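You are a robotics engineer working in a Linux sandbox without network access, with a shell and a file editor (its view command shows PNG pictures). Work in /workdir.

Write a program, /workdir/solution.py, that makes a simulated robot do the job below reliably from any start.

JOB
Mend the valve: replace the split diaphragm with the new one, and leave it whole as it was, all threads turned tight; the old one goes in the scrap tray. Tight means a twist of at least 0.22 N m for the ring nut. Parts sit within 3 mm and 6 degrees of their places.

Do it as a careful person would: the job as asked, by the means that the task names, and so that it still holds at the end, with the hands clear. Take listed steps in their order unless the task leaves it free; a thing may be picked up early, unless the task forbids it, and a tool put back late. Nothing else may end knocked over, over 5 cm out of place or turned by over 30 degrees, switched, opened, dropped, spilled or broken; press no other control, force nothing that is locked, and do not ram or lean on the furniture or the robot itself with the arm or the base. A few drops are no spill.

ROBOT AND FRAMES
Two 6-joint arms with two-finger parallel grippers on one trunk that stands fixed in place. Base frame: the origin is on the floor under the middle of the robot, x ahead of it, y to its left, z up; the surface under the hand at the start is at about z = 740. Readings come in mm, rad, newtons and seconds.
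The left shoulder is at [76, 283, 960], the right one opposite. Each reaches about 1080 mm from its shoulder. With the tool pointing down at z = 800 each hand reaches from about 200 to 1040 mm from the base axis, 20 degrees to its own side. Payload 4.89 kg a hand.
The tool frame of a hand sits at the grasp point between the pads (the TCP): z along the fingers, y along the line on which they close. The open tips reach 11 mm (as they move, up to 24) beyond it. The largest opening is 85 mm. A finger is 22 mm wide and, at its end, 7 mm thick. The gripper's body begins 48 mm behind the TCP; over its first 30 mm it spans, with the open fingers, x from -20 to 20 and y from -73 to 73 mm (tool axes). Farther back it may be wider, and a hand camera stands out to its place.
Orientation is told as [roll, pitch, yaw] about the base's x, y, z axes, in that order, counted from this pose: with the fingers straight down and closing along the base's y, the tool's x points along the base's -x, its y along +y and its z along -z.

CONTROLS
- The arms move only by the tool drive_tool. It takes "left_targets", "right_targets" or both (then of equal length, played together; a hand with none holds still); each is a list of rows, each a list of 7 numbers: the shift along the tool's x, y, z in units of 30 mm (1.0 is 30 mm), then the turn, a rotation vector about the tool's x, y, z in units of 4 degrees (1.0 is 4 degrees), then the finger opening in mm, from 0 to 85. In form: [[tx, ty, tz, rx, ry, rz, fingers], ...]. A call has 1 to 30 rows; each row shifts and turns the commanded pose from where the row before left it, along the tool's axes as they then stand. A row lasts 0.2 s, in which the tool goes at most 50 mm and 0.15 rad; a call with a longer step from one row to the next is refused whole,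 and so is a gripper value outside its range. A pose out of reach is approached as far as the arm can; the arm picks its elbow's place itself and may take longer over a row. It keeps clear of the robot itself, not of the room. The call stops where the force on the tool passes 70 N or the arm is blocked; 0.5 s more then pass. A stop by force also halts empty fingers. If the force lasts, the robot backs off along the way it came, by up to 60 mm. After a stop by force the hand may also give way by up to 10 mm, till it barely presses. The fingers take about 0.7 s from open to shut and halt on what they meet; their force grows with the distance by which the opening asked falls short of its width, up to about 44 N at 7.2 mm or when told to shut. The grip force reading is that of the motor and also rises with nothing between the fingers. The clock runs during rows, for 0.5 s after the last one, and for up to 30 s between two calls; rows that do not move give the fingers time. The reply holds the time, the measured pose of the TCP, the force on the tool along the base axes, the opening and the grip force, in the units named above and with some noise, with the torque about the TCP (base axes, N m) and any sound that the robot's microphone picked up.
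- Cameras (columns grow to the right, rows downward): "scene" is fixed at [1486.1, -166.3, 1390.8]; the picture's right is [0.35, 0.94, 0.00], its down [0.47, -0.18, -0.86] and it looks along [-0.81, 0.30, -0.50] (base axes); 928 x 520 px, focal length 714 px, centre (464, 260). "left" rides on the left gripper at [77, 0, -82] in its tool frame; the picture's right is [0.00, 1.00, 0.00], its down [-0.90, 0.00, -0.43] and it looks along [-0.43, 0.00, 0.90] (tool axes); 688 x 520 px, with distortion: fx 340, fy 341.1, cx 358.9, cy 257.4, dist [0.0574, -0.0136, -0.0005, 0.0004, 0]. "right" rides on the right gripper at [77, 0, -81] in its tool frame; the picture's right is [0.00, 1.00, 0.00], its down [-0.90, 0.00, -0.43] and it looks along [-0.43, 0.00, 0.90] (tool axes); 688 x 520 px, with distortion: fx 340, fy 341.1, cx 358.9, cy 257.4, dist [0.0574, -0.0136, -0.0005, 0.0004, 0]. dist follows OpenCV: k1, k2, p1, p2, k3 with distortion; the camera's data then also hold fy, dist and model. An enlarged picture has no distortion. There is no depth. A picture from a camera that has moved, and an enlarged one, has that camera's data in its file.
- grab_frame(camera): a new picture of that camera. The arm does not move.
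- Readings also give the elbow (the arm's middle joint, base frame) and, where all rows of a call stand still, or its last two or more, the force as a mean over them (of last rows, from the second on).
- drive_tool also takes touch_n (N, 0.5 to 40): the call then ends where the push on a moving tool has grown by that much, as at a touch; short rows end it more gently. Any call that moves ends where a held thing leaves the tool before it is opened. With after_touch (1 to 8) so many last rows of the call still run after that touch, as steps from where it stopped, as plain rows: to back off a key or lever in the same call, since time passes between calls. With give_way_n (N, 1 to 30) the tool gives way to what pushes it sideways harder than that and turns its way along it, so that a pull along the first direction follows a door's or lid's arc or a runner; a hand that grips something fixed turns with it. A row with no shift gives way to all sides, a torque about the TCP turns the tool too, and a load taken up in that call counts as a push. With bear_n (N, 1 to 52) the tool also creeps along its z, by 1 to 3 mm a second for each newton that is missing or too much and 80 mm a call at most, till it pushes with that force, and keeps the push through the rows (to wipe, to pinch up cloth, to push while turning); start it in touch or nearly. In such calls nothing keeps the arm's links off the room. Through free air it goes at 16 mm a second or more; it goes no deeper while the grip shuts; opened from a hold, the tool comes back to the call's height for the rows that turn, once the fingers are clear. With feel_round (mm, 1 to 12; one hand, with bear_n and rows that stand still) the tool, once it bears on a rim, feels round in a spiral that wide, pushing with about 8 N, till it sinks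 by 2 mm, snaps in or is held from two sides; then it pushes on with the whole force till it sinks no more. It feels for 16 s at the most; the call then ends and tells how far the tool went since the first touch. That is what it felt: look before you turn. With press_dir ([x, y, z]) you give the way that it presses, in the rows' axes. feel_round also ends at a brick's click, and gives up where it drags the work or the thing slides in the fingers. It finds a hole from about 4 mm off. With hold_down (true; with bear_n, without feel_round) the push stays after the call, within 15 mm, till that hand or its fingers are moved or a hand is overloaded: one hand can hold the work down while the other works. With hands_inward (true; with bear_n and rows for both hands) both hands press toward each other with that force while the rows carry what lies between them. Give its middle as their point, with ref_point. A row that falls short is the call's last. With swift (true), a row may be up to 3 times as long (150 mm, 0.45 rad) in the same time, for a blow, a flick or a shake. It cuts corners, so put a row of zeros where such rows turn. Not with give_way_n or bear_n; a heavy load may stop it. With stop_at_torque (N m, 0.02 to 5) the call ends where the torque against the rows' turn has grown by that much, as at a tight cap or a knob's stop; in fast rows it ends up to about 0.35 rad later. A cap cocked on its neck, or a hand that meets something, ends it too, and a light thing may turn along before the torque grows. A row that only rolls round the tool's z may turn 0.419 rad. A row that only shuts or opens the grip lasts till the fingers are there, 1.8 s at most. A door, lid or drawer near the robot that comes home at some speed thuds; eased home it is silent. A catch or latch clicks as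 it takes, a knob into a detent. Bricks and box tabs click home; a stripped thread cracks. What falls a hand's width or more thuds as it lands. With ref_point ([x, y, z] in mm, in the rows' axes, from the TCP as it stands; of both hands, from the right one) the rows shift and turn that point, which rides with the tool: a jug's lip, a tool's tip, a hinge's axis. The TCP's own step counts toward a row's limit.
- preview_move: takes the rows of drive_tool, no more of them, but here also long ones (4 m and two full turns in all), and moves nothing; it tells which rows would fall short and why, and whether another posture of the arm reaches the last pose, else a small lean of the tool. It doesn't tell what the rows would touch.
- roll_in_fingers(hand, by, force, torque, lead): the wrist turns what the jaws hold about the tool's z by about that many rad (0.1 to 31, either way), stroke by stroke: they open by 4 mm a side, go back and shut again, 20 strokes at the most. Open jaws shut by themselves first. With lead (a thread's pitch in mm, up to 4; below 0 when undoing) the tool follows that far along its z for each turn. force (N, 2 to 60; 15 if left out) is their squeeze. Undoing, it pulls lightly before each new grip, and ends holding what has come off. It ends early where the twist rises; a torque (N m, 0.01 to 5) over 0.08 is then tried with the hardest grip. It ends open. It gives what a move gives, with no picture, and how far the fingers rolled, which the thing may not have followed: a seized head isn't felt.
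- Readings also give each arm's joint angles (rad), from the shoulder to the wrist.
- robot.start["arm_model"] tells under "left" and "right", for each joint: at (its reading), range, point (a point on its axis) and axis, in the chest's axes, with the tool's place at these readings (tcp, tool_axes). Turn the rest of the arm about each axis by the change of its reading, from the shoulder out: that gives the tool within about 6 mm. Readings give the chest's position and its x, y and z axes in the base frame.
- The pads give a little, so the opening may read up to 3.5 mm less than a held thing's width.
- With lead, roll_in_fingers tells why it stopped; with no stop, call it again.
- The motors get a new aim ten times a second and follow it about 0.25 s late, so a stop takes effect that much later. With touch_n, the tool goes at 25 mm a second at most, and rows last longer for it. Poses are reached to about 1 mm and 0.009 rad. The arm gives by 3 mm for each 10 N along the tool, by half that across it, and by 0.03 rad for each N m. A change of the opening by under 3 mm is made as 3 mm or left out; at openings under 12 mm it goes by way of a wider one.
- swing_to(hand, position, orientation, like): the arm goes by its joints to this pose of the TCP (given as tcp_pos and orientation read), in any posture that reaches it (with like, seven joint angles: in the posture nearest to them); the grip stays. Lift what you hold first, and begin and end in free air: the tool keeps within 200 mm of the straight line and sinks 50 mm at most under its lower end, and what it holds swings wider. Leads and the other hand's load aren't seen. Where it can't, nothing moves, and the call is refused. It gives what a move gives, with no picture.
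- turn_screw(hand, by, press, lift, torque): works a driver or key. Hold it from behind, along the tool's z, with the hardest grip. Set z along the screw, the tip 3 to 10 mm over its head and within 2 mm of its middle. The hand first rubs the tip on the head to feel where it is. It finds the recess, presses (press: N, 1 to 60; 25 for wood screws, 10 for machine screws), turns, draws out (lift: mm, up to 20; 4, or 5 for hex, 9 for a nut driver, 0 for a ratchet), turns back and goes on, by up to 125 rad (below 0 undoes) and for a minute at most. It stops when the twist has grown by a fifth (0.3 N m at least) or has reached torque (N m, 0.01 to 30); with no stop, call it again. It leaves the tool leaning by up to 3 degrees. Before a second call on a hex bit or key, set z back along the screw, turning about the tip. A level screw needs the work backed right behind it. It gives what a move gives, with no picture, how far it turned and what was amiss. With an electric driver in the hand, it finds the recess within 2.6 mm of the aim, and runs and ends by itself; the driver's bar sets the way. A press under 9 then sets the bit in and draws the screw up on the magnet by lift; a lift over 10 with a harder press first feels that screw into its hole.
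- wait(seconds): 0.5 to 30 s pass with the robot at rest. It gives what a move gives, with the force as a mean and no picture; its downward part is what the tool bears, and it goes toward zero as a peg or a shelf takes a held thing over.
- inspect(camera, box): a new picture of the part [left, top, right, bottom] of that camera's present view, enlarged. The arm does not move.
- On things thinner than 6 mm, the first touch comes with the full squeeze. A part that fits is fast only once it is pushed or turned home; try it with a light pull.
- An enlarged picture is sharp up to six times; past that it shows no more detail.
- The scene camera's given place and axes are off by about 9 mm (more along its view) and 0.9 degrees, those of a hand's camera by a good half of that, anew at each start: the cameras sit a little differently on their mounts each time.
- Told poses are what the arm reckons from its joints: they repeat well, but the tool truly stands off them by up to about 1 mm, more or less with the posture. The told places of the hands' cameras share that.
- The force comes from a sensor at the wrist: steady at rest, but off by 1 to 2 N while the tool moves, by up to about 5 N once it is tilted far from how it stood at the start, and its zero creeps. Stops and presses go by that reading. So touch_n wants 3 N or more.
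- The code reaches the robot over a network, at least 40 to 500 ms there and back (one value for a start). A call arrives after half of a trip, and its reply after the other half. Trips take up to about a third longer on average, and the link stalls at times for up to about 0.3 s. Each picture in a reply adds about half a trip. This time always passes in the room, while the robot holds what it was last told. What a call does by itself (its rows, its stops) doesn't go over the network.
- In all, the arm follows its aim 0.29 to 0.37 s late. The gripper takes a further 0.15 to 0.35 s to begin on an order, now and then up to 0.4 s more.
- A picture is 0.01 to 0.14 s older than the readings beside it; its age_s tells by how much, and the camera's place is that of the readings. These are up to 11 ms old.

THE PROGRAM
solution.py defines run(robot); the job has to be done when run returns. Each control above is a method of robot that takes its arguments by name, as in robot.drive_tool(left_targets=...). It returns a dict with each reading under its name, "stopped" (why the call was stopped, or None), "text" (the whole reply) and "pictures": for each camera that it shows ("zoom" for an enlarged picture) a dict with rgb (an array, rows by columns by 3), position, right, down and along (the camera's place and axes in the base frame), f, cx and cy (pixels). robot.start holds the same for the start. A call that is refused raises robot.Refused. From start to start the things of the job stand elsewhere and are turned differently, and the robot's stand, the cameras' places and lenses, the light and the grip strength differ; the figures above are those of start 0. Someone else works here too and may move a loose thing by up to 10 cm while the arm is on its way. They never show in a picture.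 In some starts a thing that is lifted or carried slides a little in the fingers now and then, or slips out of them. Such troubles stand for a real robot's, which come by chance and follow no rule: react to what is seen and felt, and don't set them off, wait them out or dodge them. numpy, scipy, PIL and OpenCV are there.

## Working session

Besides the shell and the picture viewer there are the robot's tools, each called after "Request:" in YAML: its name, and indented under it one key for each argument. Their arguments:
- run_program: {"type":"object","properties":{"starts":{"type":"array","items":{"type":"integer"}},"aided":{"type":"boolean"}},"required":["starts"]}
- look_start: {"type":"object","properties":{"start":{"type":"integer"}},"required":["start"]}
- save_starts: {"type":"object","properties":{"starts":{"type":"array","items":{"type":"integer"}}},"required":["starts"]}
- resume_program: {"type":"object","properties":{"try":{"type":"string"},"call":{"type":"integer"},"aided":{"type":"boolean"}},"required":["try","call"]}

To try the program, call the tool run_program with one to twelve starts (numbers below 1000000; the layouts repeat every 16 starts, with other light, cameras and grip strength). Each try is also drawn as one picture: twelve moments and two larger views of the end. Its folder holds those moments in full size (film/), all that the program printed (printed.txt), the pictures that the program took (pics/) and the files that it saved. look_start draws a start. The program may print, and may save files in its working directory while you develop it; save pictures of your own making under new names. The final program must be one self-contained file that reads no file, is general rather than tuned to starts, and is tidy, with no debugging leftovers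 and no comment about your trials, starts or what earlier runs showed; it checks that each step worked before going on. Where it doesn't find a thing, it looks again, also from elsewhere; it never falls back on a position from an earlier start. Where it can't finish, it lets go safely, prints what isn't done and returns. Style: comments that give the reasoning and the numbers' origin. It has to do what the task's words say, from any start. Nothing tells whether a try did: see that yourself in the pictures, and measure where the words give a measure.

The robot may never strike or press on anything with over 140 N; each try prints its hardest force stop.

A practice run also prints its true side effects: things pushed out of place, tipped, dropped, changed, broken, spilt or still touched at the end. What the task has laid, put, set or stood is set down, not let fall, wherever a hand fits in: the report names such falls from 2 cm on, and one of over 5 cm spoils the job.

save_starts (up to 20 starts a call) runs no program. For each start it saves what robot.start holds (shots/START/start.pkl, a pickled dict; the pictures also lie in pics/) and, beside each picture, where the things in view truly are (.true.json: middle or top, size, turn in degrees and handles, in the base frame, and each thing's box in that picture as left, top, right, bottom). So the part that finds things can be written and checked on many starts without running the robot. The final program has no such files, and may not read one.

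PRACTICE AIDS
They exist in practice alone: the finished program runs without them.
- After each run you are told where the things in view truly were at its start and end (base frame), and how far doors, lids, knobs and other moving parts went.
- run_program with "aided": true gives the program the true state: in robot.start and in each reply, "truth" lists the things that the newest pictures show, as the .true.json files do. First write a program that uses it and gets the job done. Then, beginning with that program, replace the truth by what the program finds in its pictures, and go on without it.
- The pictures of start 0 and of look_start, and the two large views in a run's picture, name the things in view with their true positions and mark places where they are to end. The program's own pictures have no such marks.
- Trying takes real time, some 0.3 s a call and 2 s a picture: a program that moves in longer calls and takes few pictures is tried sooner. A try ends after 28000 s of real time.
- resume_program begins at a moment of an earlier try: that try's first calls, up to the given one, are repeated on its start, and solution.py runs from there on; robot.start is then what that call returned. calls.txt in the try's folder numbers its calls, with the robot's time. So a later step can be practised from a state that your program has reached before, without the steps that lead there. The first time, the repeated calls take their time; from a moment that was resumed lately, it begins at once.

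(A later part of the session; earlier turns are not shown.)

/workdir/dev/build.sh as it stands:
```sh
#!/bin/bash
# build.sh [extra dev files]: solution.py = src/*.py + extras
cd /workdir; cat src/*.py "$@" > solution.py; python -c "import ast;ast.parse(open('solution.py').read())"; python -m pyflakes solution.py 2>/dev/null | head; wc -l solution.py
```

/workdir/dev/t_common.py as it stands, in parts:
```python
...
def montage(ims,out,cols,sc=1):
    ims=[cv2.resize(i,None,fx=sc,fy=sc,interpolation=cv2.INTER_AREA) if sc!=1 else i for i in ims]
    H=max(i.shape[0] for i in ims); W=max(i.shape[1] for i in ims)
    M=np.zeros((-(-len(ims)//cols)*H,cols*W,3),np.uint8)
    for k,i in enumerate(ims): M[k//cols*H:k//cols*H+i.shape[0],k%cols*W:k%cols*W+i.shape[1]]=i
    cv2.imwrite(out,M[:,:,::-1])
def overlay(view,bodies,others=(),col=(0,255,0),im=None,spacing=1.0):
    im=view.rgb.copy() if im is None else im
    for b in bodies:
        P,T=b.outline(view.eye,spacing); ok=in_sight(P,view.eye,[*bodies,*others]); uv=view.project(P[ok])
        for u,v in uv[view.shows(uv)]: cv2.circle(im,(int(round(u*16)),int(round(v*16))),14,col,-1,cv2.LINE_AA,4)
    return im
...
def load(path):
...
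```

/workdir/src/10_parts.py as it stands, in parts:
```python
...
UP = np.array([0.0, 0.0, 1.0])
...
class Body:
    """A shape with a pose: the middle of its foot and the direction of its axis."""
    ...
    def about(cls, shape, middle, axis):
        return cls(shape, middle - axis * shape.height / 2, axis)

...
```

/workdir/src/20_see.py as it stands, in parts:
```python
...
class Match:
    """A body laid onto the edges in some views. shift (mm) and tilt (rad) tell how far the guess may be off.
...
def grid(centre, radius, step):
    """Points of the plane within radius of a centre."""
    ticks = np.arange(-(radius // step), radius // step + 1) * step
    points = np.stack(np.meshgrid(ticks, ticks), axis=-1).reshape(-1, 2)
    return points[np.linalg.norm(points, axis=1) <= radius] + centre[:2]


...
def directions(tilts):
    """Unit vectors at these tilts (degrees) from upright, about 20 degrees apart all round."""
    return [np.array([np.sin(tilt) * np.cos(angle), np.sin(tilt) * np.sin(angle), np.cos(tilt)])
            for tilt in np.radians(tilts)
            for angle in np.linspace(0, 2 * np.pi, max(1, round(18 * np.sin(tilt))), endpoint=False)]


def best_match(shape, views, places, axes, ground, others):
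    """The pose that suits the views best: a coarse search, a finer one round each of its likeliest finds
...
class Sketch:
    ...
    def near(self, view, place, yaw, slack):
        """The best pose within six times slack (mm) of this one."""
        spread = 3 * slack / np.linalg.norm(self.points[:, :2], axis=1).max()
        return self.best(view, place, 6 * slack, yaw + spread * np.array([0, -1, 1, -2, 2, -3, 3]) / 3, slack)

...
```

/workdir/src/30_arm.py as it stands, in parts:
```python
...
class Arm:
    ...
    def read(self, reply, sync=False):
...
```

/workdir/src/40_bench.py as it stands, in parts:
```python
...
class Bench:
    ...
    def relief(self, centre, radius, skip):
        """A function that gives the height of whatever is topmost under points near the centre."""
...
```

View /workdir/runs/031_start2000/film.png

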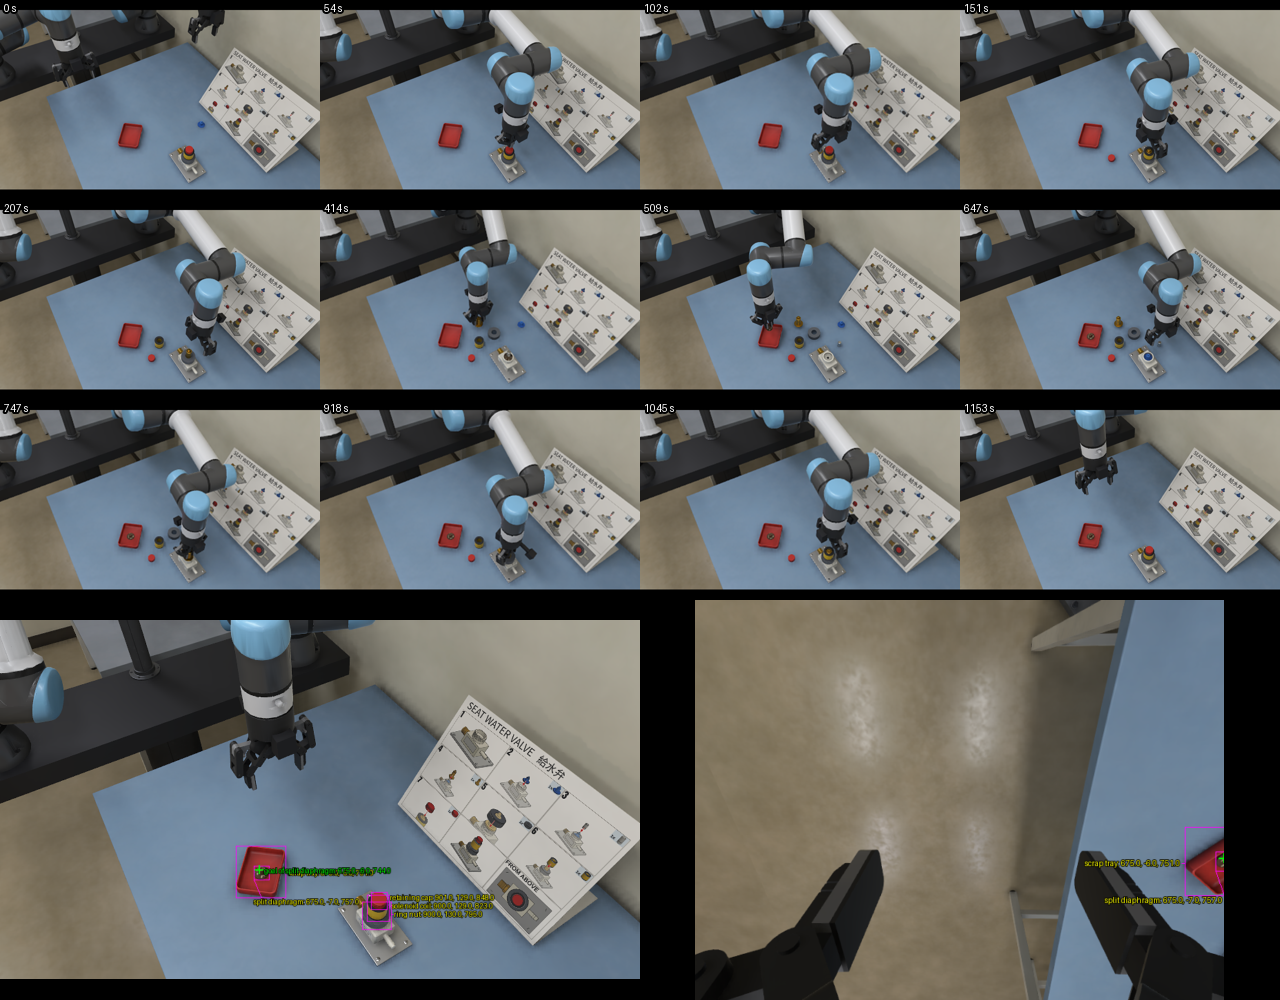

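```bash
cd /workdir/runs && ls 031_start2000; grep -n "roll_in" 031_start2000/calls.txt | cut -c1-260; echo; grep -n "roll_in" 031_start2001/calls.txt | cut -c1-260
```

```text
calls.txt
film
film.png
pics
printed.txt
solution.py
96:96 298.0 s roll_in_fingers
97:97 331.4 s roll_in_fingers
328:328 918.3 s roll_in_fingers
329:329 942.1 s roll_in_fingers

97:97 290.9 s roll_in_fingers
98:98 324.2 s roll_in_fingers
303:303 835.8 s roll_in_fingers
304:304 859.6 s roll_in_fingers
```

```bash
cd /workdir && cp solution.py dev/solution_plain_031.py && cat dev/inject.py && cat dev/hooks.py | head -150
```

```text
# ---------------- practice only: let parts fall on purpose, to exercise the recovery ----------------
_P_DROP, _MAX_DROPS = 0.6, 7
_RNG = []; _DROPS = Counter(); _LEFT = [None]
def _picked(j, r, part, grip):
    if not _RNG: _RNG.append(np.random.default_rng(int(abs(sum(j.robot.start['left_tcp_pos'])) * 1000) + _SEED))
    go = _RNG[0].random() < _P_DROP and _DROPS[part.name] < 2 and sum(_DROPS.values()) < _MAX_DROPS
    _LEFT[0] = _RNG[0].uniform(45, 200) if go else None
_SEED = 3
_wrap(Job, 'pick', _picked)
_drive = Arm.drive
def _drive2(self, poses, **options):
    if self.load is None or _LEFT[0] is None or options: return _drive(self, poses, **options)
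    way = np.cumsum(np.linalg.norm(np.diff([self.pose[:3]] + [p[:3] for p in poses], axis=0), axis=1))
    k = int(np.searchsorted(way, _LEFT[0]))
    if k >= len(poses):
        _LEFT[0] -= way[-1]; return _drive(self, poses)
    _LEFT[0] = None; part = _J[0].holding; _DROPS[part.name] += 1
    rows = []
    for i, pose in enumerate((poses + poses[-1:] * 12)[:k + 3] + [(poses + poses[-1:] * 12)[k + 2]] * 8):
        (place, axes), self.aim = self.aim, (pose[:3], tool_axes(pose))
        twist = Rotation.from_matrix(axes.T @ self.aim[1]).as_rotvec(degrees=True)
        rows.append([float(v) for v in (*(pose[:3] - place) @ axes / 30, *twist / 4, min(85, self.width + 14) if k <= i < k + 5 else 0)])
    _log(f'   #{_N[0]} INJECT {part.name}')
    for first in range(0, len(rows), 30): r = self.robot.drive_tool(left_targets=rows[first:first + 30])
    r = self.robot.drive_tool(left_targets=[[0] * 7] * 3)
    self.read(r, sync=True)
    return True
Arm.drive = _drive2


# ---------------- development hooks (never part of the final file) ----------------
import pickle as _pk, time as _tm, traceback as _tb, copy as _cp, zlib as _zl
np.set_printoptions(precision=1, suppress=True, linewidth=200)
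_LOG = open('log.txt', 'w'); _J = []; _T = {}; _N = [0]
_NAMES = {'coil': 'solenoid coil', 'cap': 'retaining cap'}
def _log(*a): print(*a, file=_LOG, flush=True)
def _truth(part): return _T.get(_NAMES.get(part.name, part.name))
def _desc(b): return 'None' if b is None else f'{b.middle} t{np.degrees(b.tilt):.0f}'
def _cmp(part):
    t = _truth(part)
    return '' if t is None else f" truth {[int(v) for v in t['centre']]} t{t['tilt']}"
def _bare(v):
    v = _cp.copy(v); v._maps = {}; v.rgb = cv2.imencode('.jpg', v.rgb, [1, 97])[1]; v.usable = cv2.imencode('.png', v.usable)[1]; v.known = cv2.imencode('.png', v.known)[1]
    return v.__dict__
def _plain(t):
    if isinstance(t, Body): return ('B', next(n for n in ('OLD_DIAPHRAGM', 'NEW_DIAPHRAGM', 'CAP', 'COIL', 'NUT', 'TUBE', 'PLUNGER', 'NECK', 'STACK', None) if n is None or globals()[n] is t.shape) or t.shape.paints[0], t.foot, t.axis)
    return ('X', t.half, t.middle, t.axes)
def _state(j):
    b = j.bench
    return dict(table=b.table, outline=b.outline, wall=b.wall, sk=[(s.place, s.yaw) for s in (b.base, b.tray, b.leaflet)], stack=[p.name for p in b.stack],
                parts={p.name: (p.body and (p.body.foot, p.body.axis), p.lead) for p in b.parts}, clutter=[_plain(c) for c in b.clutter], truth=dict(_T),
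                pose=j.arm.pose, opening=j.arm.opening, width=j.arm.width, load=j.arm.load and _plain(j.arm.load), holding=j.holding and j.holding.name)
def _dump(name, **k): _pk.dump(dict(state=_state(_J[0]), **k), open(f'{name}_{_N[0]}.pkl', 'wb'))
class _Spy:
    def __init__(s, robot): s._r = robot; s.start = robot.start; s.Refused = robot.Refused; s.clock = 0; s._take(robot.start)
    def _take(s, r):
        for t in r.get('truth') or []:
            if 'centre' not in t: continue
            o = _T.get(t['name'])
            if o and _J and np.linalg.norm(np.subtract(o['centre'], t['centre'])) > 4:
                p = [p for p in _J[0].bench.parts if _NAMES.get(p.name, p.name) == t['name']]
                if not p or (p[0].body is not None and np.linalg.norm(p[0].body.middle - t['centre']) > 6):
                    _log(f"    !! #{_N[0]} {t['name']} moved {o['centre']} y{o['yaw']} -> {t['centre']} y{t['yaw']} t{t['tilt']}")
            _T[t['name']] = t
        s.clock = r.get('clock', s.clock)
    def __getattr__(s, name):
        f = getattr(s._r, name)
        def call(**k):
            r = f(**k); _N[0] += 1; s._take(r)
            heard = [l for l in r['text'].split('\n') if 'heard' in l or 'rolled' in l]
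            if (r.get('stopped') and 'changed by as much' not in r['stopped']) or heard:
                _log(f"    #{_N[0]} {name} t={s.clock:.0f} p={r.get('left_tcp_pos')} F={r.get('left_ft_force')} w={r.get('left_grip_width')} {(r.get('stopped') or '')[:90]} {heard}")
            return r
        return call
def _wrap(cls, name, after, before=None):
    f = getattr(cls, name)
    def g(self, *a, **k):
        if before: before(self, *a)
        r = f(self, *a, **k)
        if after: after(self, r, *a)
        return r
    setattr(cls, name, g)
def _step(j, r):
    _J[:] = [j]
    if r: _log(f"#{_N[0]} t={j.robot.clock:.0f} cpu={_tm.process_time():.0f} {r[0].__name__} {r[1].name if r[1:] else ''}")
_wrap(Job, 'next_step', _step)
def _sk(name): return [(t['centre'], t['yaw']) for t in [_T.get(name)] if t]
_wrap(Job, 'get_ready', lambda j, r: _log('   valve', j.bench.base.place, 'yaw', np.degrees(j.bench.base.yaw), _cmp(j.bench.cap), 'mount', j.eyes.mounts['left'][:3], np.degrees(j.eyes.mounts['left'][3:]), 'wall', round(j.bench.wall), '\n   leaflet', j.bench.leaflet.place, round(np.degrees(j.bench.leaflet.yaw)), _sk('leaflet'), 'tray', j.bench.tray.place, round(np.degrees(j.bench.tray.yaw)), _sk('scrap tray')))
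_LASTV = []
_wrap(Job, 'views_of', lambda j, r, *a: _LASTV.__setitem__(slice(None), r))
_wrap(Eyes, 'wide', lambda e, v, c: _LASTW.__setitem__(slice(None), [v])); _LASTW = []
_OFF = {}
def _surveyed(j, r, *a):
    if not j.ready: return
    for s, name, back in ((j.bench.leaflet, 'leaflet', 96), (j.bench.tray, 'scrap tray', 0)):
        t = _T.get(name)
        if t:
            d = 999 if s.place is None else np.linalg.norm((s.place + turn(s.yaw * UP) @ [0, back, 0] - t['centre'])[:2])
            if abs(d - _OFF.get(name, 0)) > 12:
                _OFF[name] = d; _log(f"    ?? #{_N[0]} {name} off by {d:.0f}: {s.place} y{np.degrees(s.yaw):.0f} truth {t['centre']} y{t['yaw']}")
                if d > 20: _dump('survey', views=[_bare(v) for v in _LASTW])
_wrap(Job, 'survey', _surveyed)
_ba = best_along; _M = []
def best_along(body, way, shifts, views, others, play):
    m = _ba(body, way, shifts, views, others, play); _M.append(m)
    return m
def _ms():
    s = ' | '.join(f"t{np.degrees(m.body.tilt):.0f} s{m.support:.2f} c{m.colour:.2f} sc{m.score:.0f}" for m in _M); _M.clear(); return s
_CB = []
def _confirmed(j, r, p, *a):
    t = _truth(p); b = p.body
    wrong = t and b is not None and (np.linalg.norm(b.middle - t['centre']) > 4.5 or (p.name != 'coil' and abs(np.degrees(b.tilt) - t['tilt']) > 12))
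    _log(f"   #{_N[0]} {'WRONG' if wrong else 'ok' if r else 'NOT confirmed'} {p.name} {_desc(b)}{_cmp(p)} n={len(_LASTV)} [{_ms()}]")
    if wrong or not r: _dump('confirm', part=p.name, guess=_CB[0], views=[_bare(v) for v in _LASTV])
_wrap(Job, 'confirm', _confirmed, lambda j, p, *a: (_M.clear(), _CB.__setitem__(slice(None), [_plain(p.body)])))
def _examined(j, m, p, place):
    _log(f'   #{_N[0]} examine {place}', m and f'{_desc(m.body)} sup={m.support:.2f} col={m.colour:.2f} sc={m.score:.0f}', _cmp(p), f'n={len(_LASTV)}')
    t = _truth(p)
    if t and np.linalg.norm(place[:2] - t['centre'][:2]) < 36: _dump('examine', part=p.name, place=place, views=[_bare(v) for v in _LASTV])
_wrap(Job, 'examine', _examined)
_wrap(Job, 'gauge_load', lambda j, r: _log(f'   #{_N[0]} gauged {_desc(j.arm.held())}{_cmp(j.holding)} [{_ms()}]'))
_wrap(Job, 'take_hold', lambda j, r, p, g: _log(f'   #{_N[0]} hold yaw={np.degrees(g.pose[3]):.0f} lean={np.degrees(g.pose[4]):.0f}->{np.degrees(g.last_lean):.0f} {"LOOSE " if g.widths[0] == 2 else ""}off={j.arm.place - g.pose[:3]} w={j.arm.width}'))
_wrap(Job, 'let_go', None, lambda j, o: _log(f'   #{_N[0]} let go {_desc(j.arm.held())}{_cmp(j.holding)} lean={np.degrees(j.arm.pose[4]):.0f}'))
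_wrap(Job, 'still_free', lambda j, r, s: None if r else _log(f'   #{_N[0]} spot {s} not free'))
def _setback(j, s):
    _log(f'   #{_N[0]} SETBACK {s} at {j.arm.place} {(j.arm.stopped or "")[:80]} astray={j.arm.astray}')
    if not isinstance(s, Slipped): _dump('setback', text=str(s), trace=_tb.format_exc())
_wrap(Job, 'recover', None, _setback)
_run = run
def run(robot):
    try: _run(_Spy(robot))
    except Exception: print(_tb.format_exc()[-1500:]); _log(_tb.format_exc())
    _log('end', _N[0], 'calls, cpu', _tm.process_time())
    import resource; _log('end', _N[0], 'calls, cpu', round(_tm.process_time()), 'rss', resource.getrusage(resource.RUSAGE_SELF).ru_maxrss // 1024)
```

```bash
cd /workdir && sed -i 's/^_SEED = 3/_SEED = 7/' dev/inject.py && dev/build.sh dev/hooks.py dev/inject.py
```

```text
1845 solution.py
```

Request:
run_program:
  starts: [96,98,100,103,104,106,108,110]
  aided: true

```text
start 96: the program ran to its end; ended at 1779 s after 681 calls; force stops 0; side effects: none; picture: runs/032_start96/film.png
truly, at the start (base frame, mm): new diaphragm middle [781.0, 291.0, 754.0], turned -101.0 degrees; solenoid coil middle [900.0, 130.0, 823.0], turned 0.0 degrees; ring nut middle [900.0, 130.0, 795.0], turned 0.0 degrees; retaining cap middle [900.0, 130.0, 848.0], turned 0.0 degrees; scrap tray top [675.0, -6.0, 744.0], turned 141.0 degrees; scrap tray middle [675.0, -6.0, 751.0], turned 141.0 degrees
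truly, at the end (base frame, mm): plunger middle [900.0, 129.0, 822.0], turned 150.0 degrees; guide tube middle [900.0, 129.0, 821.0], turned 15.0 degrees; solenoid coil middle [900.0, 129.0, 823.0], turned 0.0 degrees; ring nut middle [900.0, 130.0, 795.0], turned 133.0 degrees; retaining cap middle [900.0, 129.0, 848.0], turned 0.0 degrees; split diaphragm middle [675.0, -7.0, 757.0], turned 0.0 degrees; scrap tray top [675.0, -6.0, 744.0], turned 141.0 degrees; scrap tray middle [675.0, -6.0, 751.0], turned 141.0 degrees
Setback: the cap slipped out of the fingers.
Setback: the coil slipped out of the fingers.
Setback: the coil slipped out of the fingers.
Setback: the ring nut slipped out of the fingers.
Setback: the guide tube slipped out of the fingers.
Setback: the plunger slipped out of the fingers.
Setback: the plunger slipped out of the fingers.
The valve is mended.

start 98: the program ran to its end; ended at 2345 s after 784 calls; force stops 0; side effects: none; picture: runs/032_start98/film.png
truly, at the start (base frame, mm): new diaphragm middle [788.0, 167.0, 754.0], turned -152.0 degrees; solenoid coil middle [900.0, 130.0, 823.0], turned 0.0 degrees; ring nut middle [900.0, 130.0, 795.0], turned 0.0 degrees; retaining cap middle [900.0, 130.0, 848.0], turned 0.0 degrees; scrap tray top [689.0, 69.0, 744.0], turned 24.0 degrees; scrap tray middle [689.0, 69.0, 751.0], turned 24.0 degrees; leaflet middle [905.0, 321.0, 873.0], turned 5.0 degrees
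truly, at the end (base frame, mm): new diaphragm middle [900.0, 130.0, 801.0], turned -150.0 degrees; plunger middle [900.0, 131.0, 822.0], turned -44.0 degrees; guide tube middle [900.0, 130.0, 821.0], turned -162.0 degrees; solenoid coil middle [900.0, 130.0, 823.0], turned 11.0 degrees; ring nut middle [900.0, 130.0, 795.0], turned 121.0 degrees; retaining cap middle [900.0, 130.0, 848.0], turned -21.0 degrees; split diaphragm middle [685.0, 73.0, 757.0], turned 0.0 degrees; scrap tray top [684.0, 74.0, 744.0], turned 27.0 degrees; scrap tray middle [684.0, 74.0, 751.0], turned 27.0 degrees; leaflet middle [905.0, 321.0, 873.0], turned 5.0 degrees
Setback: the cap slipped out of the fingers.
Setback: the ring nut slipped out of the fingers.
Setback: the guide tube slipped out of the fingers.
Setback: the plunger slipped out of the fingers.
Setback: the plunger slipped out of the fingers.
Setback: the new diaphragm slipped out of the fingers.
Setback: the new diaphragm slipped out of the fingers.
The valve is mended.

start 100: the program ran to its end; ended at 2292 s after 860 calls; force stops 0; side effects: none; picture: runs/032_start100/film.png
truly, at the start (base frame, mm): new diaphragm middle [988.0, 112.0, 754.0], turned -112.0 degrees; solenoid coil middle [850.0, 180.0, 823.0], turned 0.0 degrees; ring nut middle [850.0, 180.0, 795.0], turned 0.0 degrees; retaining cap middle [850.0, 180.0, 848.0], turned 0.0 degrees; scrap tray top [743.0, 61.0, 744.0], turned -105.0 degrees; leaflet middle [808.0, 430.0, 873.0], turned 13.0 degrees; scrap tray middle [743.0, 61.0, 751.0], turned -105.0 degrees
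truly, at the end (base frame, mm): guide tube middle [851.0, 180.0, 821.0], turned 73.0 degrees; solenoid coil middle [850.0, 180.0, 823.0], turned 0.0 degrees; ring nut middle [850.0, 180.0, 795.0], turned 103.0 degrees; retaining cap middle [851.0, 180.0, 848.0], turned -1.0 degrees; split diaphragm middle [742.0, 59.0, 757.0], turned 0.0 degrees; scrap tray top [743.0, 57.0, 744.0], turned -106.0 degrees; scrap tray middle [743.0, 57.0, 751.0], turned -106.0 degrees; leaflet middle [808.0, 430.0, 873.0], turned 13.0 degrees
Setback: the plunger slipped out of the fingers.
Setback: the split diaphragm slipped out of the fingers.
Setback: the split diaphragm slipped out of the fingers.
Setback: the new diaphragm slipped out of the fingers.
Setback: the new diaphragm slipped out of the fingers.
Setback: the plunger slipped out of the fingers.
Setback: the guide tube slipped out of the fingers.
The valve is mended.

start 103: the program ran to its end; ended at 2160 s after 714 calls; force stops 0; side effects: none; picture: runs/032_start103/film.png
truly, at the start (base frame, mm): new diaphragm middle [736.0, 102.0, 754.0], turned 10.0 degrees; solenoid coil middle [850.0, 130.0, 823.0], turned 0.0 degrees; ring nut middle [850.0, 130.0, 795.0], turned 0.0 degrees; retaining cap middle [850.0, 130.0, 848.0], turned 0.0 degrees; scrap tray top [605.0, -26.0, 744.0], turned 9.0 degrees; scrap tray middle [605.0, -26.0, 751.0], turned 9.0 degrees; leaflet middle [846.0, 347.0, 873.0], turned 12.0 degrees
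truly, at the end (base frame, mm): new diaphragm middle [850.0, 129.0, 801.0], turned 11.0 degrees; solenoid coil middle [850.0, 128.0, 823.0], turned 28.0 degrees; ring nut middle [850.0, 130.0, 795.0], turned 11.0 degrees; retaining cap middle [850.0, 129.0, 848.0], turned -155.0 degrees; split diaphragm middle [602.0, -26.0, 757.0], turned 0.0 degrees; scrap tray top [605.0, -26.0, 744.0], turned 9.0 degrees; scrap tray middle [605.0, -26.0, 751.0], turned 9.0 degrees; leaflet middle [846.0, 347.0, 873.0], turned 12.0 degrees
Setback: the cap slipped out of the fingers.
Setback: the cap slipped out of the fingers.
Setback: the ring nut slipped out of the fingers.
Setback: the ring nut slipped out of the fingers.
Setback: the guide tube slipped out of the fingers.
Setback: the plunger slipped out of the fingers.
Setback: the plunger slipped out of the fingers.
The valve is mended.

start 104: the program ran to its end; ended at 2357 s after 852 calls; force stops 0; side effects: none; picture: runs/032_start104/film.png
truly, at the start (base frame, mm): new diaphragm middle [750.0, 50.0, 754.0], turned 28.0 degrees; solenoid coil middle [850.0, 130.0, 823.0], turned 0.0 degrees; ring nut middle [850.0, 130.0, 795.0], turned 0.0 degrees; retaining cap middle [850.0, 130.0, 848.0], turned 0.0 degrees; scrap tray top [573.0, -41.0, 744.0], turned 27.0 degrees; leaflet middle [881.0, 328.0, 873.0], turned 7.0 degrees; scrap tray middle [573.0, -41.0, 751.0], turned 27.0 degrees
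truly, at the end (base frame, mm): new diaphragm middle [850.0, 130.0, 801.0], turned 43.0 degrees; guide tube middle [850.0, 130.0, 821.0], turned -161.0 degrees; solenoid coil middle [850.0, 131.0, 823.0], turned 1.0 degrees; ring nut middle [850.0, 130.0, 795.0], turned 121.0 degrees; retaining cap middle [850.0, 130.0, 848.0], turned 2.0 degrees; split diaphragm middle [549.0, -47.0, 757.0], turned 28.0 degrees; scrap tray top [550.0, -48.0, 744.0], turned 31.0 degrees; scrap tray middle [550.0, -48.0, 751.0], turned 31.0 degrees; leaflet middle [881.0, 328.0, 873.0], turned 7.0 degrees
Setback: the ring nut slipped out of the fingers.
Setback: the guide tube slipped out of the fingers.
Setback: the guide tube slipped out of the fingers.
Setback: the plunger slipped out of the fingers.
Setback: the plunger slipped out of the fingers.
Setback: the split diaphragm slipped out of the fingers.
Setback: the split diaphragm slipped out of the fingers.
The valve is mended.

start 106: the program ran to its end; ended at 2040 s after 824 calls; force stops 0; side effects: none; picture: runs/032_start106/film.png
truly, at the start (base frame, mm): new diaphragm middle [741.0, 137.0, 754.0], turned 143.0 degrees; solenoid coil middle [900.0, 130.0, 823.0], turned 0.0 degrees; ring nut middle [900.0, 130.0, 795.0], turned 0.0 degrees; retaining cap middle [900.0, 130.0, 848.0], turned 0.0 degrees; scrap tray top [757.0, 22.0, 744.0], turned 16.0 degrees; leaflet middle [924.0, 341.0, 873.0], turned 12.0 degrees; scrap tray middle [757.0, 22.0, 751.0], turned 16.0 degrees
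truly, at the end (base frame, mm): new diaphragm middle [900.0, 130.0, 801.0], turned 130.0 degrees; plunger middle [900.0, 131.0, 822.0], turned 20.0 degrees; guide tube middle [900.0, 130.0, 821.0], turned -3.0 degrees; solenoid coil middle [900.0, 130.0, 823.0], turned 21.0 degrees; ring nut middle [900.0, 130.0, 795.0], turned 107.0 degrees; retaining cap middle [900.0, 130.0, 848.0], turned -1.0 degrees; split diaphragm middle [737.0, 16.0, 757.0], turned -63.0 degrees; scrap tray top [738.0, 16.0, 744.0], turned 3.0 degrees; scrap tray middle [738.0, 16.0, 751.0], turned 3.0 degrees; leaflet middle [924.0, 341.0, 873.0], turned 12.0 degrees
Setback: the cap slipped out of the fingers.
Setback: the coil slipped out of the fingers.
Setback: the guide tube slipped out of the fingers.
Setback: the split diaphragm slipped out of the fingers.
Setback: the new diaphragm slipped out of the fingers.
Setback: the new diaphragm slipped out of the fingers.
Setback: the plunger slipped out of the fingers.
The valve is mended.

start 108: the program ran to its end; ended at 1691 s after 600 calls; force stops 0; side effects: none; picture: runs/032_start108/film.png
truly, at the start (base frame, mm): new diaphragm middle [636.0, 52.0, 754.0], turned 122.0 degrees; solenoid coil middle [850.0, 130.0, 823.0], turned 0.0 degrees; ring nut middle [850.0, 130.0, 795.0], turned 0.0 degrees; retaining cap middle [850.0, 130.0, 848.0], turned 0.0 degrees; scrap tray top [748.0, -14.0, 744.0], turned 31.0 degrees; scrap tray middle [748.0, -14.0, 751.0], turned 31.0 degrees; leaflet middle [860.0, 320.0, 873.0], turned 1.0 degrees
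truly, at the end (base frame, mm): new diaphragm middle [636.0, 52.0, 754.0], turned 122.0 degrees; plunger middle [1018.0, 208.0, 747.0], turned -108.0 degrees; guide tube middle [541.0, 120.0, 769.0], turned -8.0 degrees; solenoid coil middle [659.0, 120.0, 758.0], turned 85.0 degrees; ring nut middle [629.0, -71.0, 750.0], turned 110.0 degrees; retaining cap middle [733.0, 99.0, 747.0], turned 0.0 degrees; split diaphragm middle [860.0, 124.0, 808.0], turned 12.0 degrees; scrap tray top [751.0, -17.0, 744.0], turned 30.0 degrees; scrap tray middle [751.0, -17.0, 751.0], turned 30.0 degrees; leaflet middle [860.0, 320.0, 873.0], turned 1.0 degrees
Setback: the cap slipped out of the fingers.
Setback: the coil slipped out of the fingers.
Setback: the ring nut slipped out of the fingers.
Setback: the guide tube slipped out of the fingers.
Setback: the guide tube slipped out of the fingers.
Setback: the plunger slipped out of the fingers.
Setback: there is no room to take hold of the plunger.
Setback: there is no room to take hold of the plunger.
Setback: there is no room to take hold of the plunger.
Setback: there is no room to take hold of the plunger.
Not done: the new diaphragm isn't on the valve; the plunger isn't on the valve; the guide tube isn't on the valve; the ring nut isn't on the valve; the coil isn't on the valve; the cap isn't on the valve; the split diaphragm isn't in the scrap tray; the ring nut isn't tight.

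start 110: the program ran to its end; ended at 712 s after 286 calls; force stops 0; side effects: none; picture: runs/032_start110/film.png
truly, at the start (base frame, mm): new diaphragm middle [805.0, 49.0, 754.0], turned 159.0 degrees; solenoid coil middle [900.0, 130.0, 823.0], turned 0.0 degrees; ring nut middle [900.0, 130.0, 795.0], turned 0.0 degrees; retaining cap middle [900.0, 130.0, 848.0], turned 0.0 degrees; scrap tray top [663.0, 60.0, 744.0], turned 114.0 degrees; scrap tray middle [663.0, 60.0, 751.0], turned 114.0 degrees; leaflet middle [908.0, 353.0, 873.0], turned -10.0 degrees
truly, at the end (base frame, mm): new diaphragm middle [766.0, -28.0, 754.0], turned 127.0 degrees; guide tube middle [900.0, 130.0, 821.0], turned 0.0 degrees; solenoid coil middle [776.0, 0.0, 758.0], turned 87.0 degrees; ring nut middle [900.0, 130.0, 795.0], turned 0.0 degrees; retaining cap middle [796.0, -43.0, 747.0], turned 22.0 degrees; scrap tray top [663.0, 60.0, 744.0], turned 114.0 degrees; scrap tray middle [663.0, 60.0, 751.0], turned 114.0 degrees; leaflet middle [908.0, 353.0, 873.0], turned -10.0 degrees
Setback: the coil slipped out of the fingers.
Setback: the new diaphragm is nowhere to be seen.
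Setback: the fingers met something on their way down to the coil.
Setback: the fingers met something on their way down to the coil.
Setback: the fingers met something on their way down to the coil.
Setback: the fingers met something on their way down to the coil.
Not done: the new diaphragm isn't on the valve; the coil isn't on the valve; the cap isn't on the valve; the split diaphragm isn't in the scrap tray.
```

```bash
cd /workdir/runs && cut -c1-220 032_start110/log.txt | tail -90; ls 032_start110
```

```text
#1 t=3 cpu=0 g 
   valve [899.3 129.6 740.4] yaw 0.0  truth [900, 130, 848] t0 mount [2.6 0.4 2.2] [-0.4  0.8  0.4] wall 585 
   leaflet [890.3 259.1 740.4] -10 [([908.0, 353.0, 873.0], -10.0)] tray [670.9  52.3 740.4] -64 [([663.0, 60.0, 751.0], 114.0)]
#20 t=50 cpu=9 find new diaphragm
   #31 examine [801.8  48.5 752.4] [804.1  49.1 753.7] t0 sup=0.77 col=0.86 sc=290  truth [805, 49, 754] t0 n=3
   #35 ok new diaphragm [804.1  49.  753.7] t0 truth [805, 49, 754] t0 n=2 [t0 s0.81 c0.84 sc197 | t179 s0.05 c0.18 sc-35]
#35 t=92 cpu=17 clear_away cap
   #39 ok cap [899.3 129.6 848.4] t0 truth [900, 130, 848] t0 n=2 [t1 s0.85 c0.85 sc169]
    ?? #40 leaflet off by 14: [877.8 261.6 740.4] y-10 truth [908.0, 353.0, 873.0] y-10.0
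   #48 hold yaw=0 lean=0->0 off=[0.2 0.6 0.7] w=28.1
    #49 drive_tool t=124 p=[899.5, 130.3, 895.2] F=[-0.5, 0.7, 0.4] w=28.1  ['heard: pop']
   #55 let go [790.3 -20.5 746.9] t0 truth [791, -21, 747] t0 lean=0
   #60 ok cap [790.5 -20.9 747.6] t0 truth [791, -21, 747] t0 n=1 [t0 s0.88 c0.88 sc94 | t180 s0.58 c0.88 sc49]
#60 t=147 cpu=19 clear_away coil
   #64 ok coil [899.3 129.6 823.4] t0 truth [900, 130, 823] t0 n=2 [t0 s0.83 c0.76 sc324]
   #73 hold yaw=0 lean=0->0 off=[ 0.4 -0.2 -0.1] w=37.2
   #75 INJECT coil
    !! #76 new diaphragm moved [805.0, 49.0, 754.0] y159.0 -> [766.0, -27.0, 754.0] y127.0 t0
    !! #76 retaining cap moved [791.0, -21.0, 747.0] y1.0 -> [796.0, -43.0, 747.0] y22.0 t0
   #77 SETBACK it slipped out of the fingers at [856.2 125.9 911.8]  astray=False
#79 t=193 cpu=21 find coil
   #90 examine [773.2  -0.4 752.4] [775.6  -0.4 758.3] t90 sup=0.70 col=0.80 sc=282  truth [776, 0, 758] t90 n=3
   #94 ok coil [775.8  -0.5 758.1] t90 truth [776, 0, 758] t90 n=2 []
#94 t=231 cpu=32 find cap
   #104 examine [795.  -43.  752.4] [795.8 -43.1 747.7] t0 sup=0.83 col=0.88 sc=252  truth [796, -43, 747] t0 n=3
   #108 ok cap [795.9 -43.  747.6] t0 truth [796, -43, 747] t0 n=2 [t1 s0.85 c0.87 sc178 | t180 s0.57 c0.87 sc94]
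#108 t=266 cpu=38 g cap
   #110 ok cap [795.8 -43.  747.5] t0 truth [796, -43, 747] t0 n=1 [t1 s0.89 c0.85 sc94 | t180 s0.59 c0.85 sc51]
#110 t=268 cpu=38 g new diaphragm
   #112 NOT confirmed new diaphragm None truth [766, -27, 754] t0 n=1 [t0 s0.02 c0.03 sc-16 | t180 s0.02 c0.03 sc-13]
#112 t=272 cpu=38 find new diaphragm
   #122 examine [761.2 -29.8 752.4] [769.9 -26.6 748.5] t124 sup=0.24 col=0.70 sc=-26  truth [766, -27, 754] t0 n=3
   #128 examine [804.1  49.  753.7] [796.7  11.  793.2] t68 sup=0.14 col=0.01 sc=-17  truth [766, -27, 754] t0 n=3
   #134 examine [899.3 129.6 740.4] [899.3 129.6 801.9] t0 sup=0.00 col=0.00 sc=0  truth [766, -27, 754] t0 n=3
   #140 examine [844.3  87.6 740.4] [855.2 121.4 789.3] t114 sup=0.25 col=0.00 sc=-6  truth [766, -27, 754] t0 n=3
   #146 examine [844.3 171.6 740.4] [847.  133.1 783.6] t126 sup=0.22 col=0.00 sc=-9  truth [766, -27, 754] t0 n=3
   #152 examine [899.3  87.6 740.4] [915.   91.2 813.6] t124 sup=0.18 col=0.00 sc=-2  truth [766, -27, 754] t0 n=3
   #158 examine [899.3 171.6 740.4] [883.6 139.8 842.1] t173 sup=0.33 col=0.00 sc=1  truth [766, -27, 754] t0 n=3
   #164 examine [954.3  87.6 740.4] [945.7 124.2 789.9] t63 sup=0.15 col=0.01 sc=-15  truth [766, -27, 754] t0 n=3
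   #170 examine [954.3 171.6 740.4] [938.8 140.9 800.7] t77 sup=0.19 col=0.01 sc=-12  truth [766, -27, 754] t0 n=3
   #176 examine [654.2  82.1 740.4] [660.7  96.4 767.9] t124 sup=0.20 col=0.00 sc=-13  truth [766, -27, 754] t0 n=3
   #182 examine [674.5  36.4 740.4] [685.2  30.9 770.1] t117 sup=0.22 col=0.00 sc=-12  truth [766, -27, 754] t0 n=3
   #206 SETBACK the new diaphragm is nowhere to be seen at [354.9 388.4 991.5]  astray=False
#207 t=549 cpu=110 g cap
   #209 ok cap [795.3 -42.9 748.1] t0 truth [796, -43, 747] t0 n=1 [t0 s0.90 c0.84 sc95 | t180 s0.59 c0.85 sc49]
#209 t=555 cpu=110 g coil
   #211 ok coil [776.7  -0.2 757.1] t89 truth [776, 0, 758] t90 n=1 []
#211 t=559 cpu=111 clear_away coil
   #215 ok coil [775.9  -0.4 758.2] t90 truth [776, 0, 758] t90 n=2 []
   #225 SETBACK the fingers met something on their way down to the coil at [774.2   0.  805. ]  astray=False
#226 t=590 cpu=114 g cap
   #229 ok cap [795.5 -43.  747.9] t0 truth [796, -43, 747] t0 n=1 [t0 s0.91 c0.84 sc91 | t180 s0.59 c0.85 sc49]
#229 t=594 cpu=114 g coil
   #231 ok coil [776.4  -0.4 757. ] t89 truth [776, 0, 758] t90 n=1 []
#231 t=598 cpu=115 clear_away coil
   #235 ok coil [775.7  -0.3 758.2] t90 truth [776, 0, 758] t90 n=2 []
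   #245 SETBACK the fingers met something on their way down to the coil at [773.    0.1 804.9]  astray=False
#246 t=628 cpu=117 g cap
   #249 ok cap [795.4 -43.1 747.9] t0 truth [796, -43, 747] t0 n=1 [t0 s0.90 c0.86 sc94 | t180 s0.59 c0.87 sc49]
#249 t=632 cpu=117 g coil
   #251 ok coil [776.5  -0.3 757. ] t90 truth [776, 0, 758] t90 n=1 []
#251 t=636 cpu=118 clear_away coil
   #255 ok coil [775.9  -0.4 757.9] t90 truth [776, 0, 758] t90 n=2 []
   #262 SETBACK the fingers met something on their way down to the coil at [764.9  -0.  805.8]  astray=False
#263 t=661 cpu=121 g cap
   #267 ok cap [795.5 -43.1 748.2] t0 truth [796, -43, 747] t0 n=1 [t0 s0.90 c0.86 sc93 | t180 s0.59 c0.87 sc50]
#267 t=672 cpu=121 g coil
   #269 ok coil [776.3  -0.5 756.8] t89 truth [776, 0, 758] t90 n=1 []
#269 t=675 cpu=122 clear_away coil
   #273 ok coil [776.   -0.5 758.3] t90 truth [776, 0, 758] t90 n=2 []
   #284 SETBACK the fingers met something on their way down to the coil at [773.2  -0.2 805.2]  astray=False
end 286 calls, cpu 124.182361659
end 286 calls, cpu 124 rss 357
calls.txt
confirm_112.pkl
examine_104.pkl
examine_122.pkl
examine_31.pkl
examine_90.pkl
film
film.png
log.txt
pics
printed.txt
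setback_206.pkl
setback_225.pkl
setback_245.pkl
setback_262.pkl
setback_284.pkl
solution.py
```

```bash
cd /workdir/runs && cut -c1-220 032_start108/log.txt | tail -40; ls 032_start108; cat ../dev/t_common.py
```

```text
   #553 ok guide tube [540.2 120.4 768.7] t0 truth [541, 120, 769] t0 n=1 [t0 s0.82 c0.78 sc147 | t179 s0.10 c0.28 sc-41]
#553 t=1585 cpu=279 g plunger
   #555 ok plunger [1017.8  208.6  745.9] t89 truth [1018, 208, 747] t90 n=1 []
#555 t=1590 cpu=279 g new diaphragm
   #557 ok new diaphragm [635.   52.9 753. ] t0 truth [636, 52, 754] t0 n=1 [t0 s0.82 c0.90 sc107 | t180 s0.03 c0.21 sc-21]
#557 t=1595 cpu=280 clear_away plunger
   #561 ok plunger [1017.4  208.6  746.4] t90 truth [1018, 208, 747] t90 n=2 []
   #562 SETBACK there is no room to take hold of the plunger at [914.3 148.2 819.2]  astray=False
#563 t=1609 cpu=283 g cap
   #565 ok cap [732.2  99.6 747.3] t0 truth [733, 99, 747] t0 n=1 [t0 s0.87 c0.88 sc90 | t180 s0.58 c0.88 sc48]
#565 t=1612 cpu=284 g coil
   #567 ok coil [658.6 120.7 756.8] t0 truth [659, 120, 758] t0 n=1 [t0 s0.87 c0.82 sc200 | t180 s0.87 c0.82 sc196]
#567 t=1616 cpu=284 g ring nut
   #569 ok ring nut [628.2 -70.1 749.8] t0 truth [629, -71, 750] t0 n=1 [t1 s0.84 c0.85 sc150 | t179 s0.31 c0.83 sc7]
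#569 t=1620 cpu=284 g guide tube
   #571 ok guide tube [540.  120.3 768.8] t0 truth [541, 120, 769] t0 n=1 [t0 s0.82 c0.80 sc150 | t179 s0.10 c0.28 sc-41]
#571 t=1624 cpu=285 g plunger
   #573 ok plunger [1018.2  209.   745.2] t89 truth [1018, 208, 747] t90 n=1 []
#573 t=1629 cpu=286 g new diaphragm
   #575 ok new diaphragm [635.1  52.5 753.3] t0 truth [636, 52, 754] t0 n=1 [t0 s0.82 c0.90 sc107 | t180 s0.03 c0.23 sc-21]
#575 t=1634 cpu=286 clear_away plunger
   #579 ok plunger [1018.   208.5  745.8] t89 truth [1018, 208, 747] t90 n=2 []
   #580 SETBACK there is no room to take hold of the plunger at [913.8 149.2 817.9]  astray=False
#581 t=1647 cpu=290 g cap
   #583 ok cap [732.3  99.7 747.1] t0 truth [733, 99, 747] t0 n=1 [t0 s0.86 c0.92 sc92 | t180 s0.58 c0.91 sc49]
#583 t=1651 cpu=290 g coil
   #585 ok coil [658.4 120.6 757.1] t0 truth [659, 120, 758] t0 n=1 [t0 s0.86 c0.88 sc206 | t180 s0.86 c0.88 sc205]
#585 t=1654 cpu=290 g ring nut
   #587 ok ring nut [628.3 -70.1 749.6] t0 truth [629, -71, 750] t0 n=1 [t1 s0.84 c0.83 sc148 | t179 s0.32 c0.80 sc9]
#587 t=1658 cpu=291 g guide tube
   #589 ok guide tube [540.1 120.3 769.2] t0 truth [541, 120, 769] t0 n=1 [t0 s0.80 c0.81 sc147 | t179 s0.10 c0.28 sc-41]
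#589 t=1663 cpu=291 g plunger
   #591 ok plunger [1017.4  208.4  746.2] t89 truth [1018, 208, 747] t90 n=1 []
#591 t=1667 cpu=292 g new diaphragm
   #593 ok new diaphragm [634.5  52.7 754. ] t0 truth [636, 52, 754] t0 n=1 [t0 s0.80 c0.90 sc101 | t180 s0.03 c0.22 sc-21]
#593 t=1672 cpu=292 clear_away plunger
   #597 ok plunger [1017.4  208.3  746.4] t89 truth [1018, 208, 747] t90 n=2 []
   #598 SETBACK there is no room to take hold of the plunger at [913.3 148.1 819.3]  astray=False
end 600 calls, cpu 296.04800013
end 600 calls, cpu 296 rss 352
calls.txt
confirm_462.pkl
examine_151.pkl
examine_221.pkl
examine_290.pkl
examine_31.pkl
examine_332.pkl
examine_377.pkl
examine_414.pkl
examine_458.pkl
examine_525.pkl
examine_62.pkl
film
film.png
log.txt
pics
printed.txt
setback_544.pkl
setback_562.pkl
setback_580.pkl
setback_598.pkl
solution.py
import sys,glob,pickle,numpy as np,cv2
np.set_printoptions(precision=2,suppress=True,linewidth=200)
for f in sorted(glob.glob('/workdir/src/*.py')): exec(compile(open(f).read(),f,'exec'))
def tget(tr,name):
    for t in tr:
        if t['name']==name and 'centre' in t: return t
def montage(ims,out,cols,sc=1):
    ims=[cv2.resize(i,None,fx=sc,fy=sc,interpolation=cv2.INTER_AREA) if sc!=1 else i for i in ims]
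    H=max(i.shape[0] for i in ims); W=max(i.shape[1] for i in ims)
    M=np.zeros((-(-len(ims)//cols)*H,cols*W,3),np.uint8)
    for k,i in enumerate(ims): M[k//cols*H:k//cols*H+i.shape[0],k%cols*W:k%cols*W+i.shape[1]]=i
    cv2.imwrite(out,M[:,:,::-1])
def overlay(view,bodies,others=(),col=(0,255,0),im=None,spacing=1.0):
    im=view.rgb.copy() if im is None else im
    for b in bodies:
        P,T=b.outline(view.eye,spacing); ok=in_sight(P,view.eye,[*bodies,*others]); uv=view.project(P[ok])
        for u,v in uv[view.shows(uv)]: cv2.circle(im,(int(round(u*16)),int(round(v*16))),14,col,-1,cv2.LINE_AA,4)
    return im
def unplain(t):
    if t[0]=='B': return Body(globals()[t[1]] if t[1].isupper() else Shape(t[1],*DIAPHRAGM),t[2],t[3])
    return Box(-t[1],t[1],t[2],t[3])
def unbare(d):
    v=View.__new__(View); v.__dict__.update(d); v._maps={}
    v.rgb=cv2.imdecode(d['rgb'],1); v.usable=cv2.imdecode(d['usable'],0); v.known=cv2.imdecode(d['known'],0); return v
_L=Links(pickle.load(open('/workdir/shots/0/start.pkl','rb')),'left')
def load(path):
    d=pickle.load(open(path,'rb')); s=d['state']; b=Bench(_L)
    b.table,b.outline,b.wall=s['table'],s['outline'],s['wall']
    for k,(p,y) in zip((b.base,b.tray,b.leaflet),s['sk']): k.place,k.yaw=p,y
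    by={p.name:p for p in b.parts}
    for n,(body,lead) in s['parts'].items(): by[n].body=body and Body(by[n].shape,*body); by[n].lead=lead
    b.stack=[by[n] for n in s['stack']]; b.clutter=[unplain(c) for c in s['clutter']]
    d['bench']=b; d['by']=by; d['views']=[unbare(v) for v in d.get('views',[])]
    if 'part' in d: d['part']=by[d['part']]
    return d
```

```bash
cd /workdir && mkdir -p my && cat > dev/t_110.py <<'EOF'
exec(open('/workdir/dev/t_common.py').read())
d=load('/workdir/runs/032_start110/examine_122.pkl'); b=d['bench']; part=d['part']; views=d['views']; place=d['place']
t=d['state']['truth']['new diaphragm']; print(t)
body=Body.about(part.shape,np.array(t['centre'],float),UP)
others=b.near(place,part)
print([ (p.name,p.body and p.body.middle, p.body and p.body.axis) for p in b.parts])
montage([overlay(v,[body],others) for v in views],'/workdir/my/e110.png',3,0.7)
size=max(part.shape.radius, part.shape.height / 2)
g=b.relief(place,50+1.5*size,part)
tilts = (0, 20, 45, 70, part.lying, 135, 160, 180)
import time
for name,gr in (('relief',g),('flat',lambda p: np.full(p.shape[:-1], b.table))):
    t0=time.time()
    m=best_match(part.shape, views, grid(place, 36, 2.5), directions(tilts), gr, others)
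    print(name,m.body.middle,np.degrees(m.body.tilt),m.support,m.colour,m.score,time.time()-t0)
m=Match(body,views,others,(3,3,3),0.1); print('truth',m.body.middle,np.degrees(m.body.tilt),m.support,m.colour,m.score)
EOF
python dev/t_110.py
```

```text
{'name': 'new diaphragm', 'centre': [766.0, -27.0, 754.0], 'size': [32.0, 32.0, 27.0], 'yaw': 127.0, 'tilt': 0, 'foot_top_z': [740.0, 767.0]}
[('split diaphragm', array([899.35, 129.6 , 801.94]), array([0., 0., 1.])), ('new diaphragm', None, None), ('plunger', array([899.35, 129.6 , 821.94]), array([0., 0., 1.])), ('guide tube', array([899.35, 129.6 , 821.34]), array([0., 0., 1.])), ('ring nut', array([899.35, 129.6 , 795.94]), array([0., 0., 1.])), ('coil', array([775.76,  -0.53, 758.08]), array([ 1.  , -0.05,  0.  ])), ('cap', array([795.84, -43.  , 747.49]), array([0., 0., 1.]))]
relief [769.96 -26.71 748.45] 123.80764090498698 0.24391134999000402 0.6965754341892094 -24.203215129033694 6.996509790420532
flat [765.42 -27.43 753.3 ] 0.17950421412598233 0.7766697456610655 0.7832007321171435 228.73375474282435 5.4572131633758545
truth [765.42 -27.43 753.3 ] 0.18100275314307937 0.7767724910706476 0.7830566981729445 228.75263650168867
```

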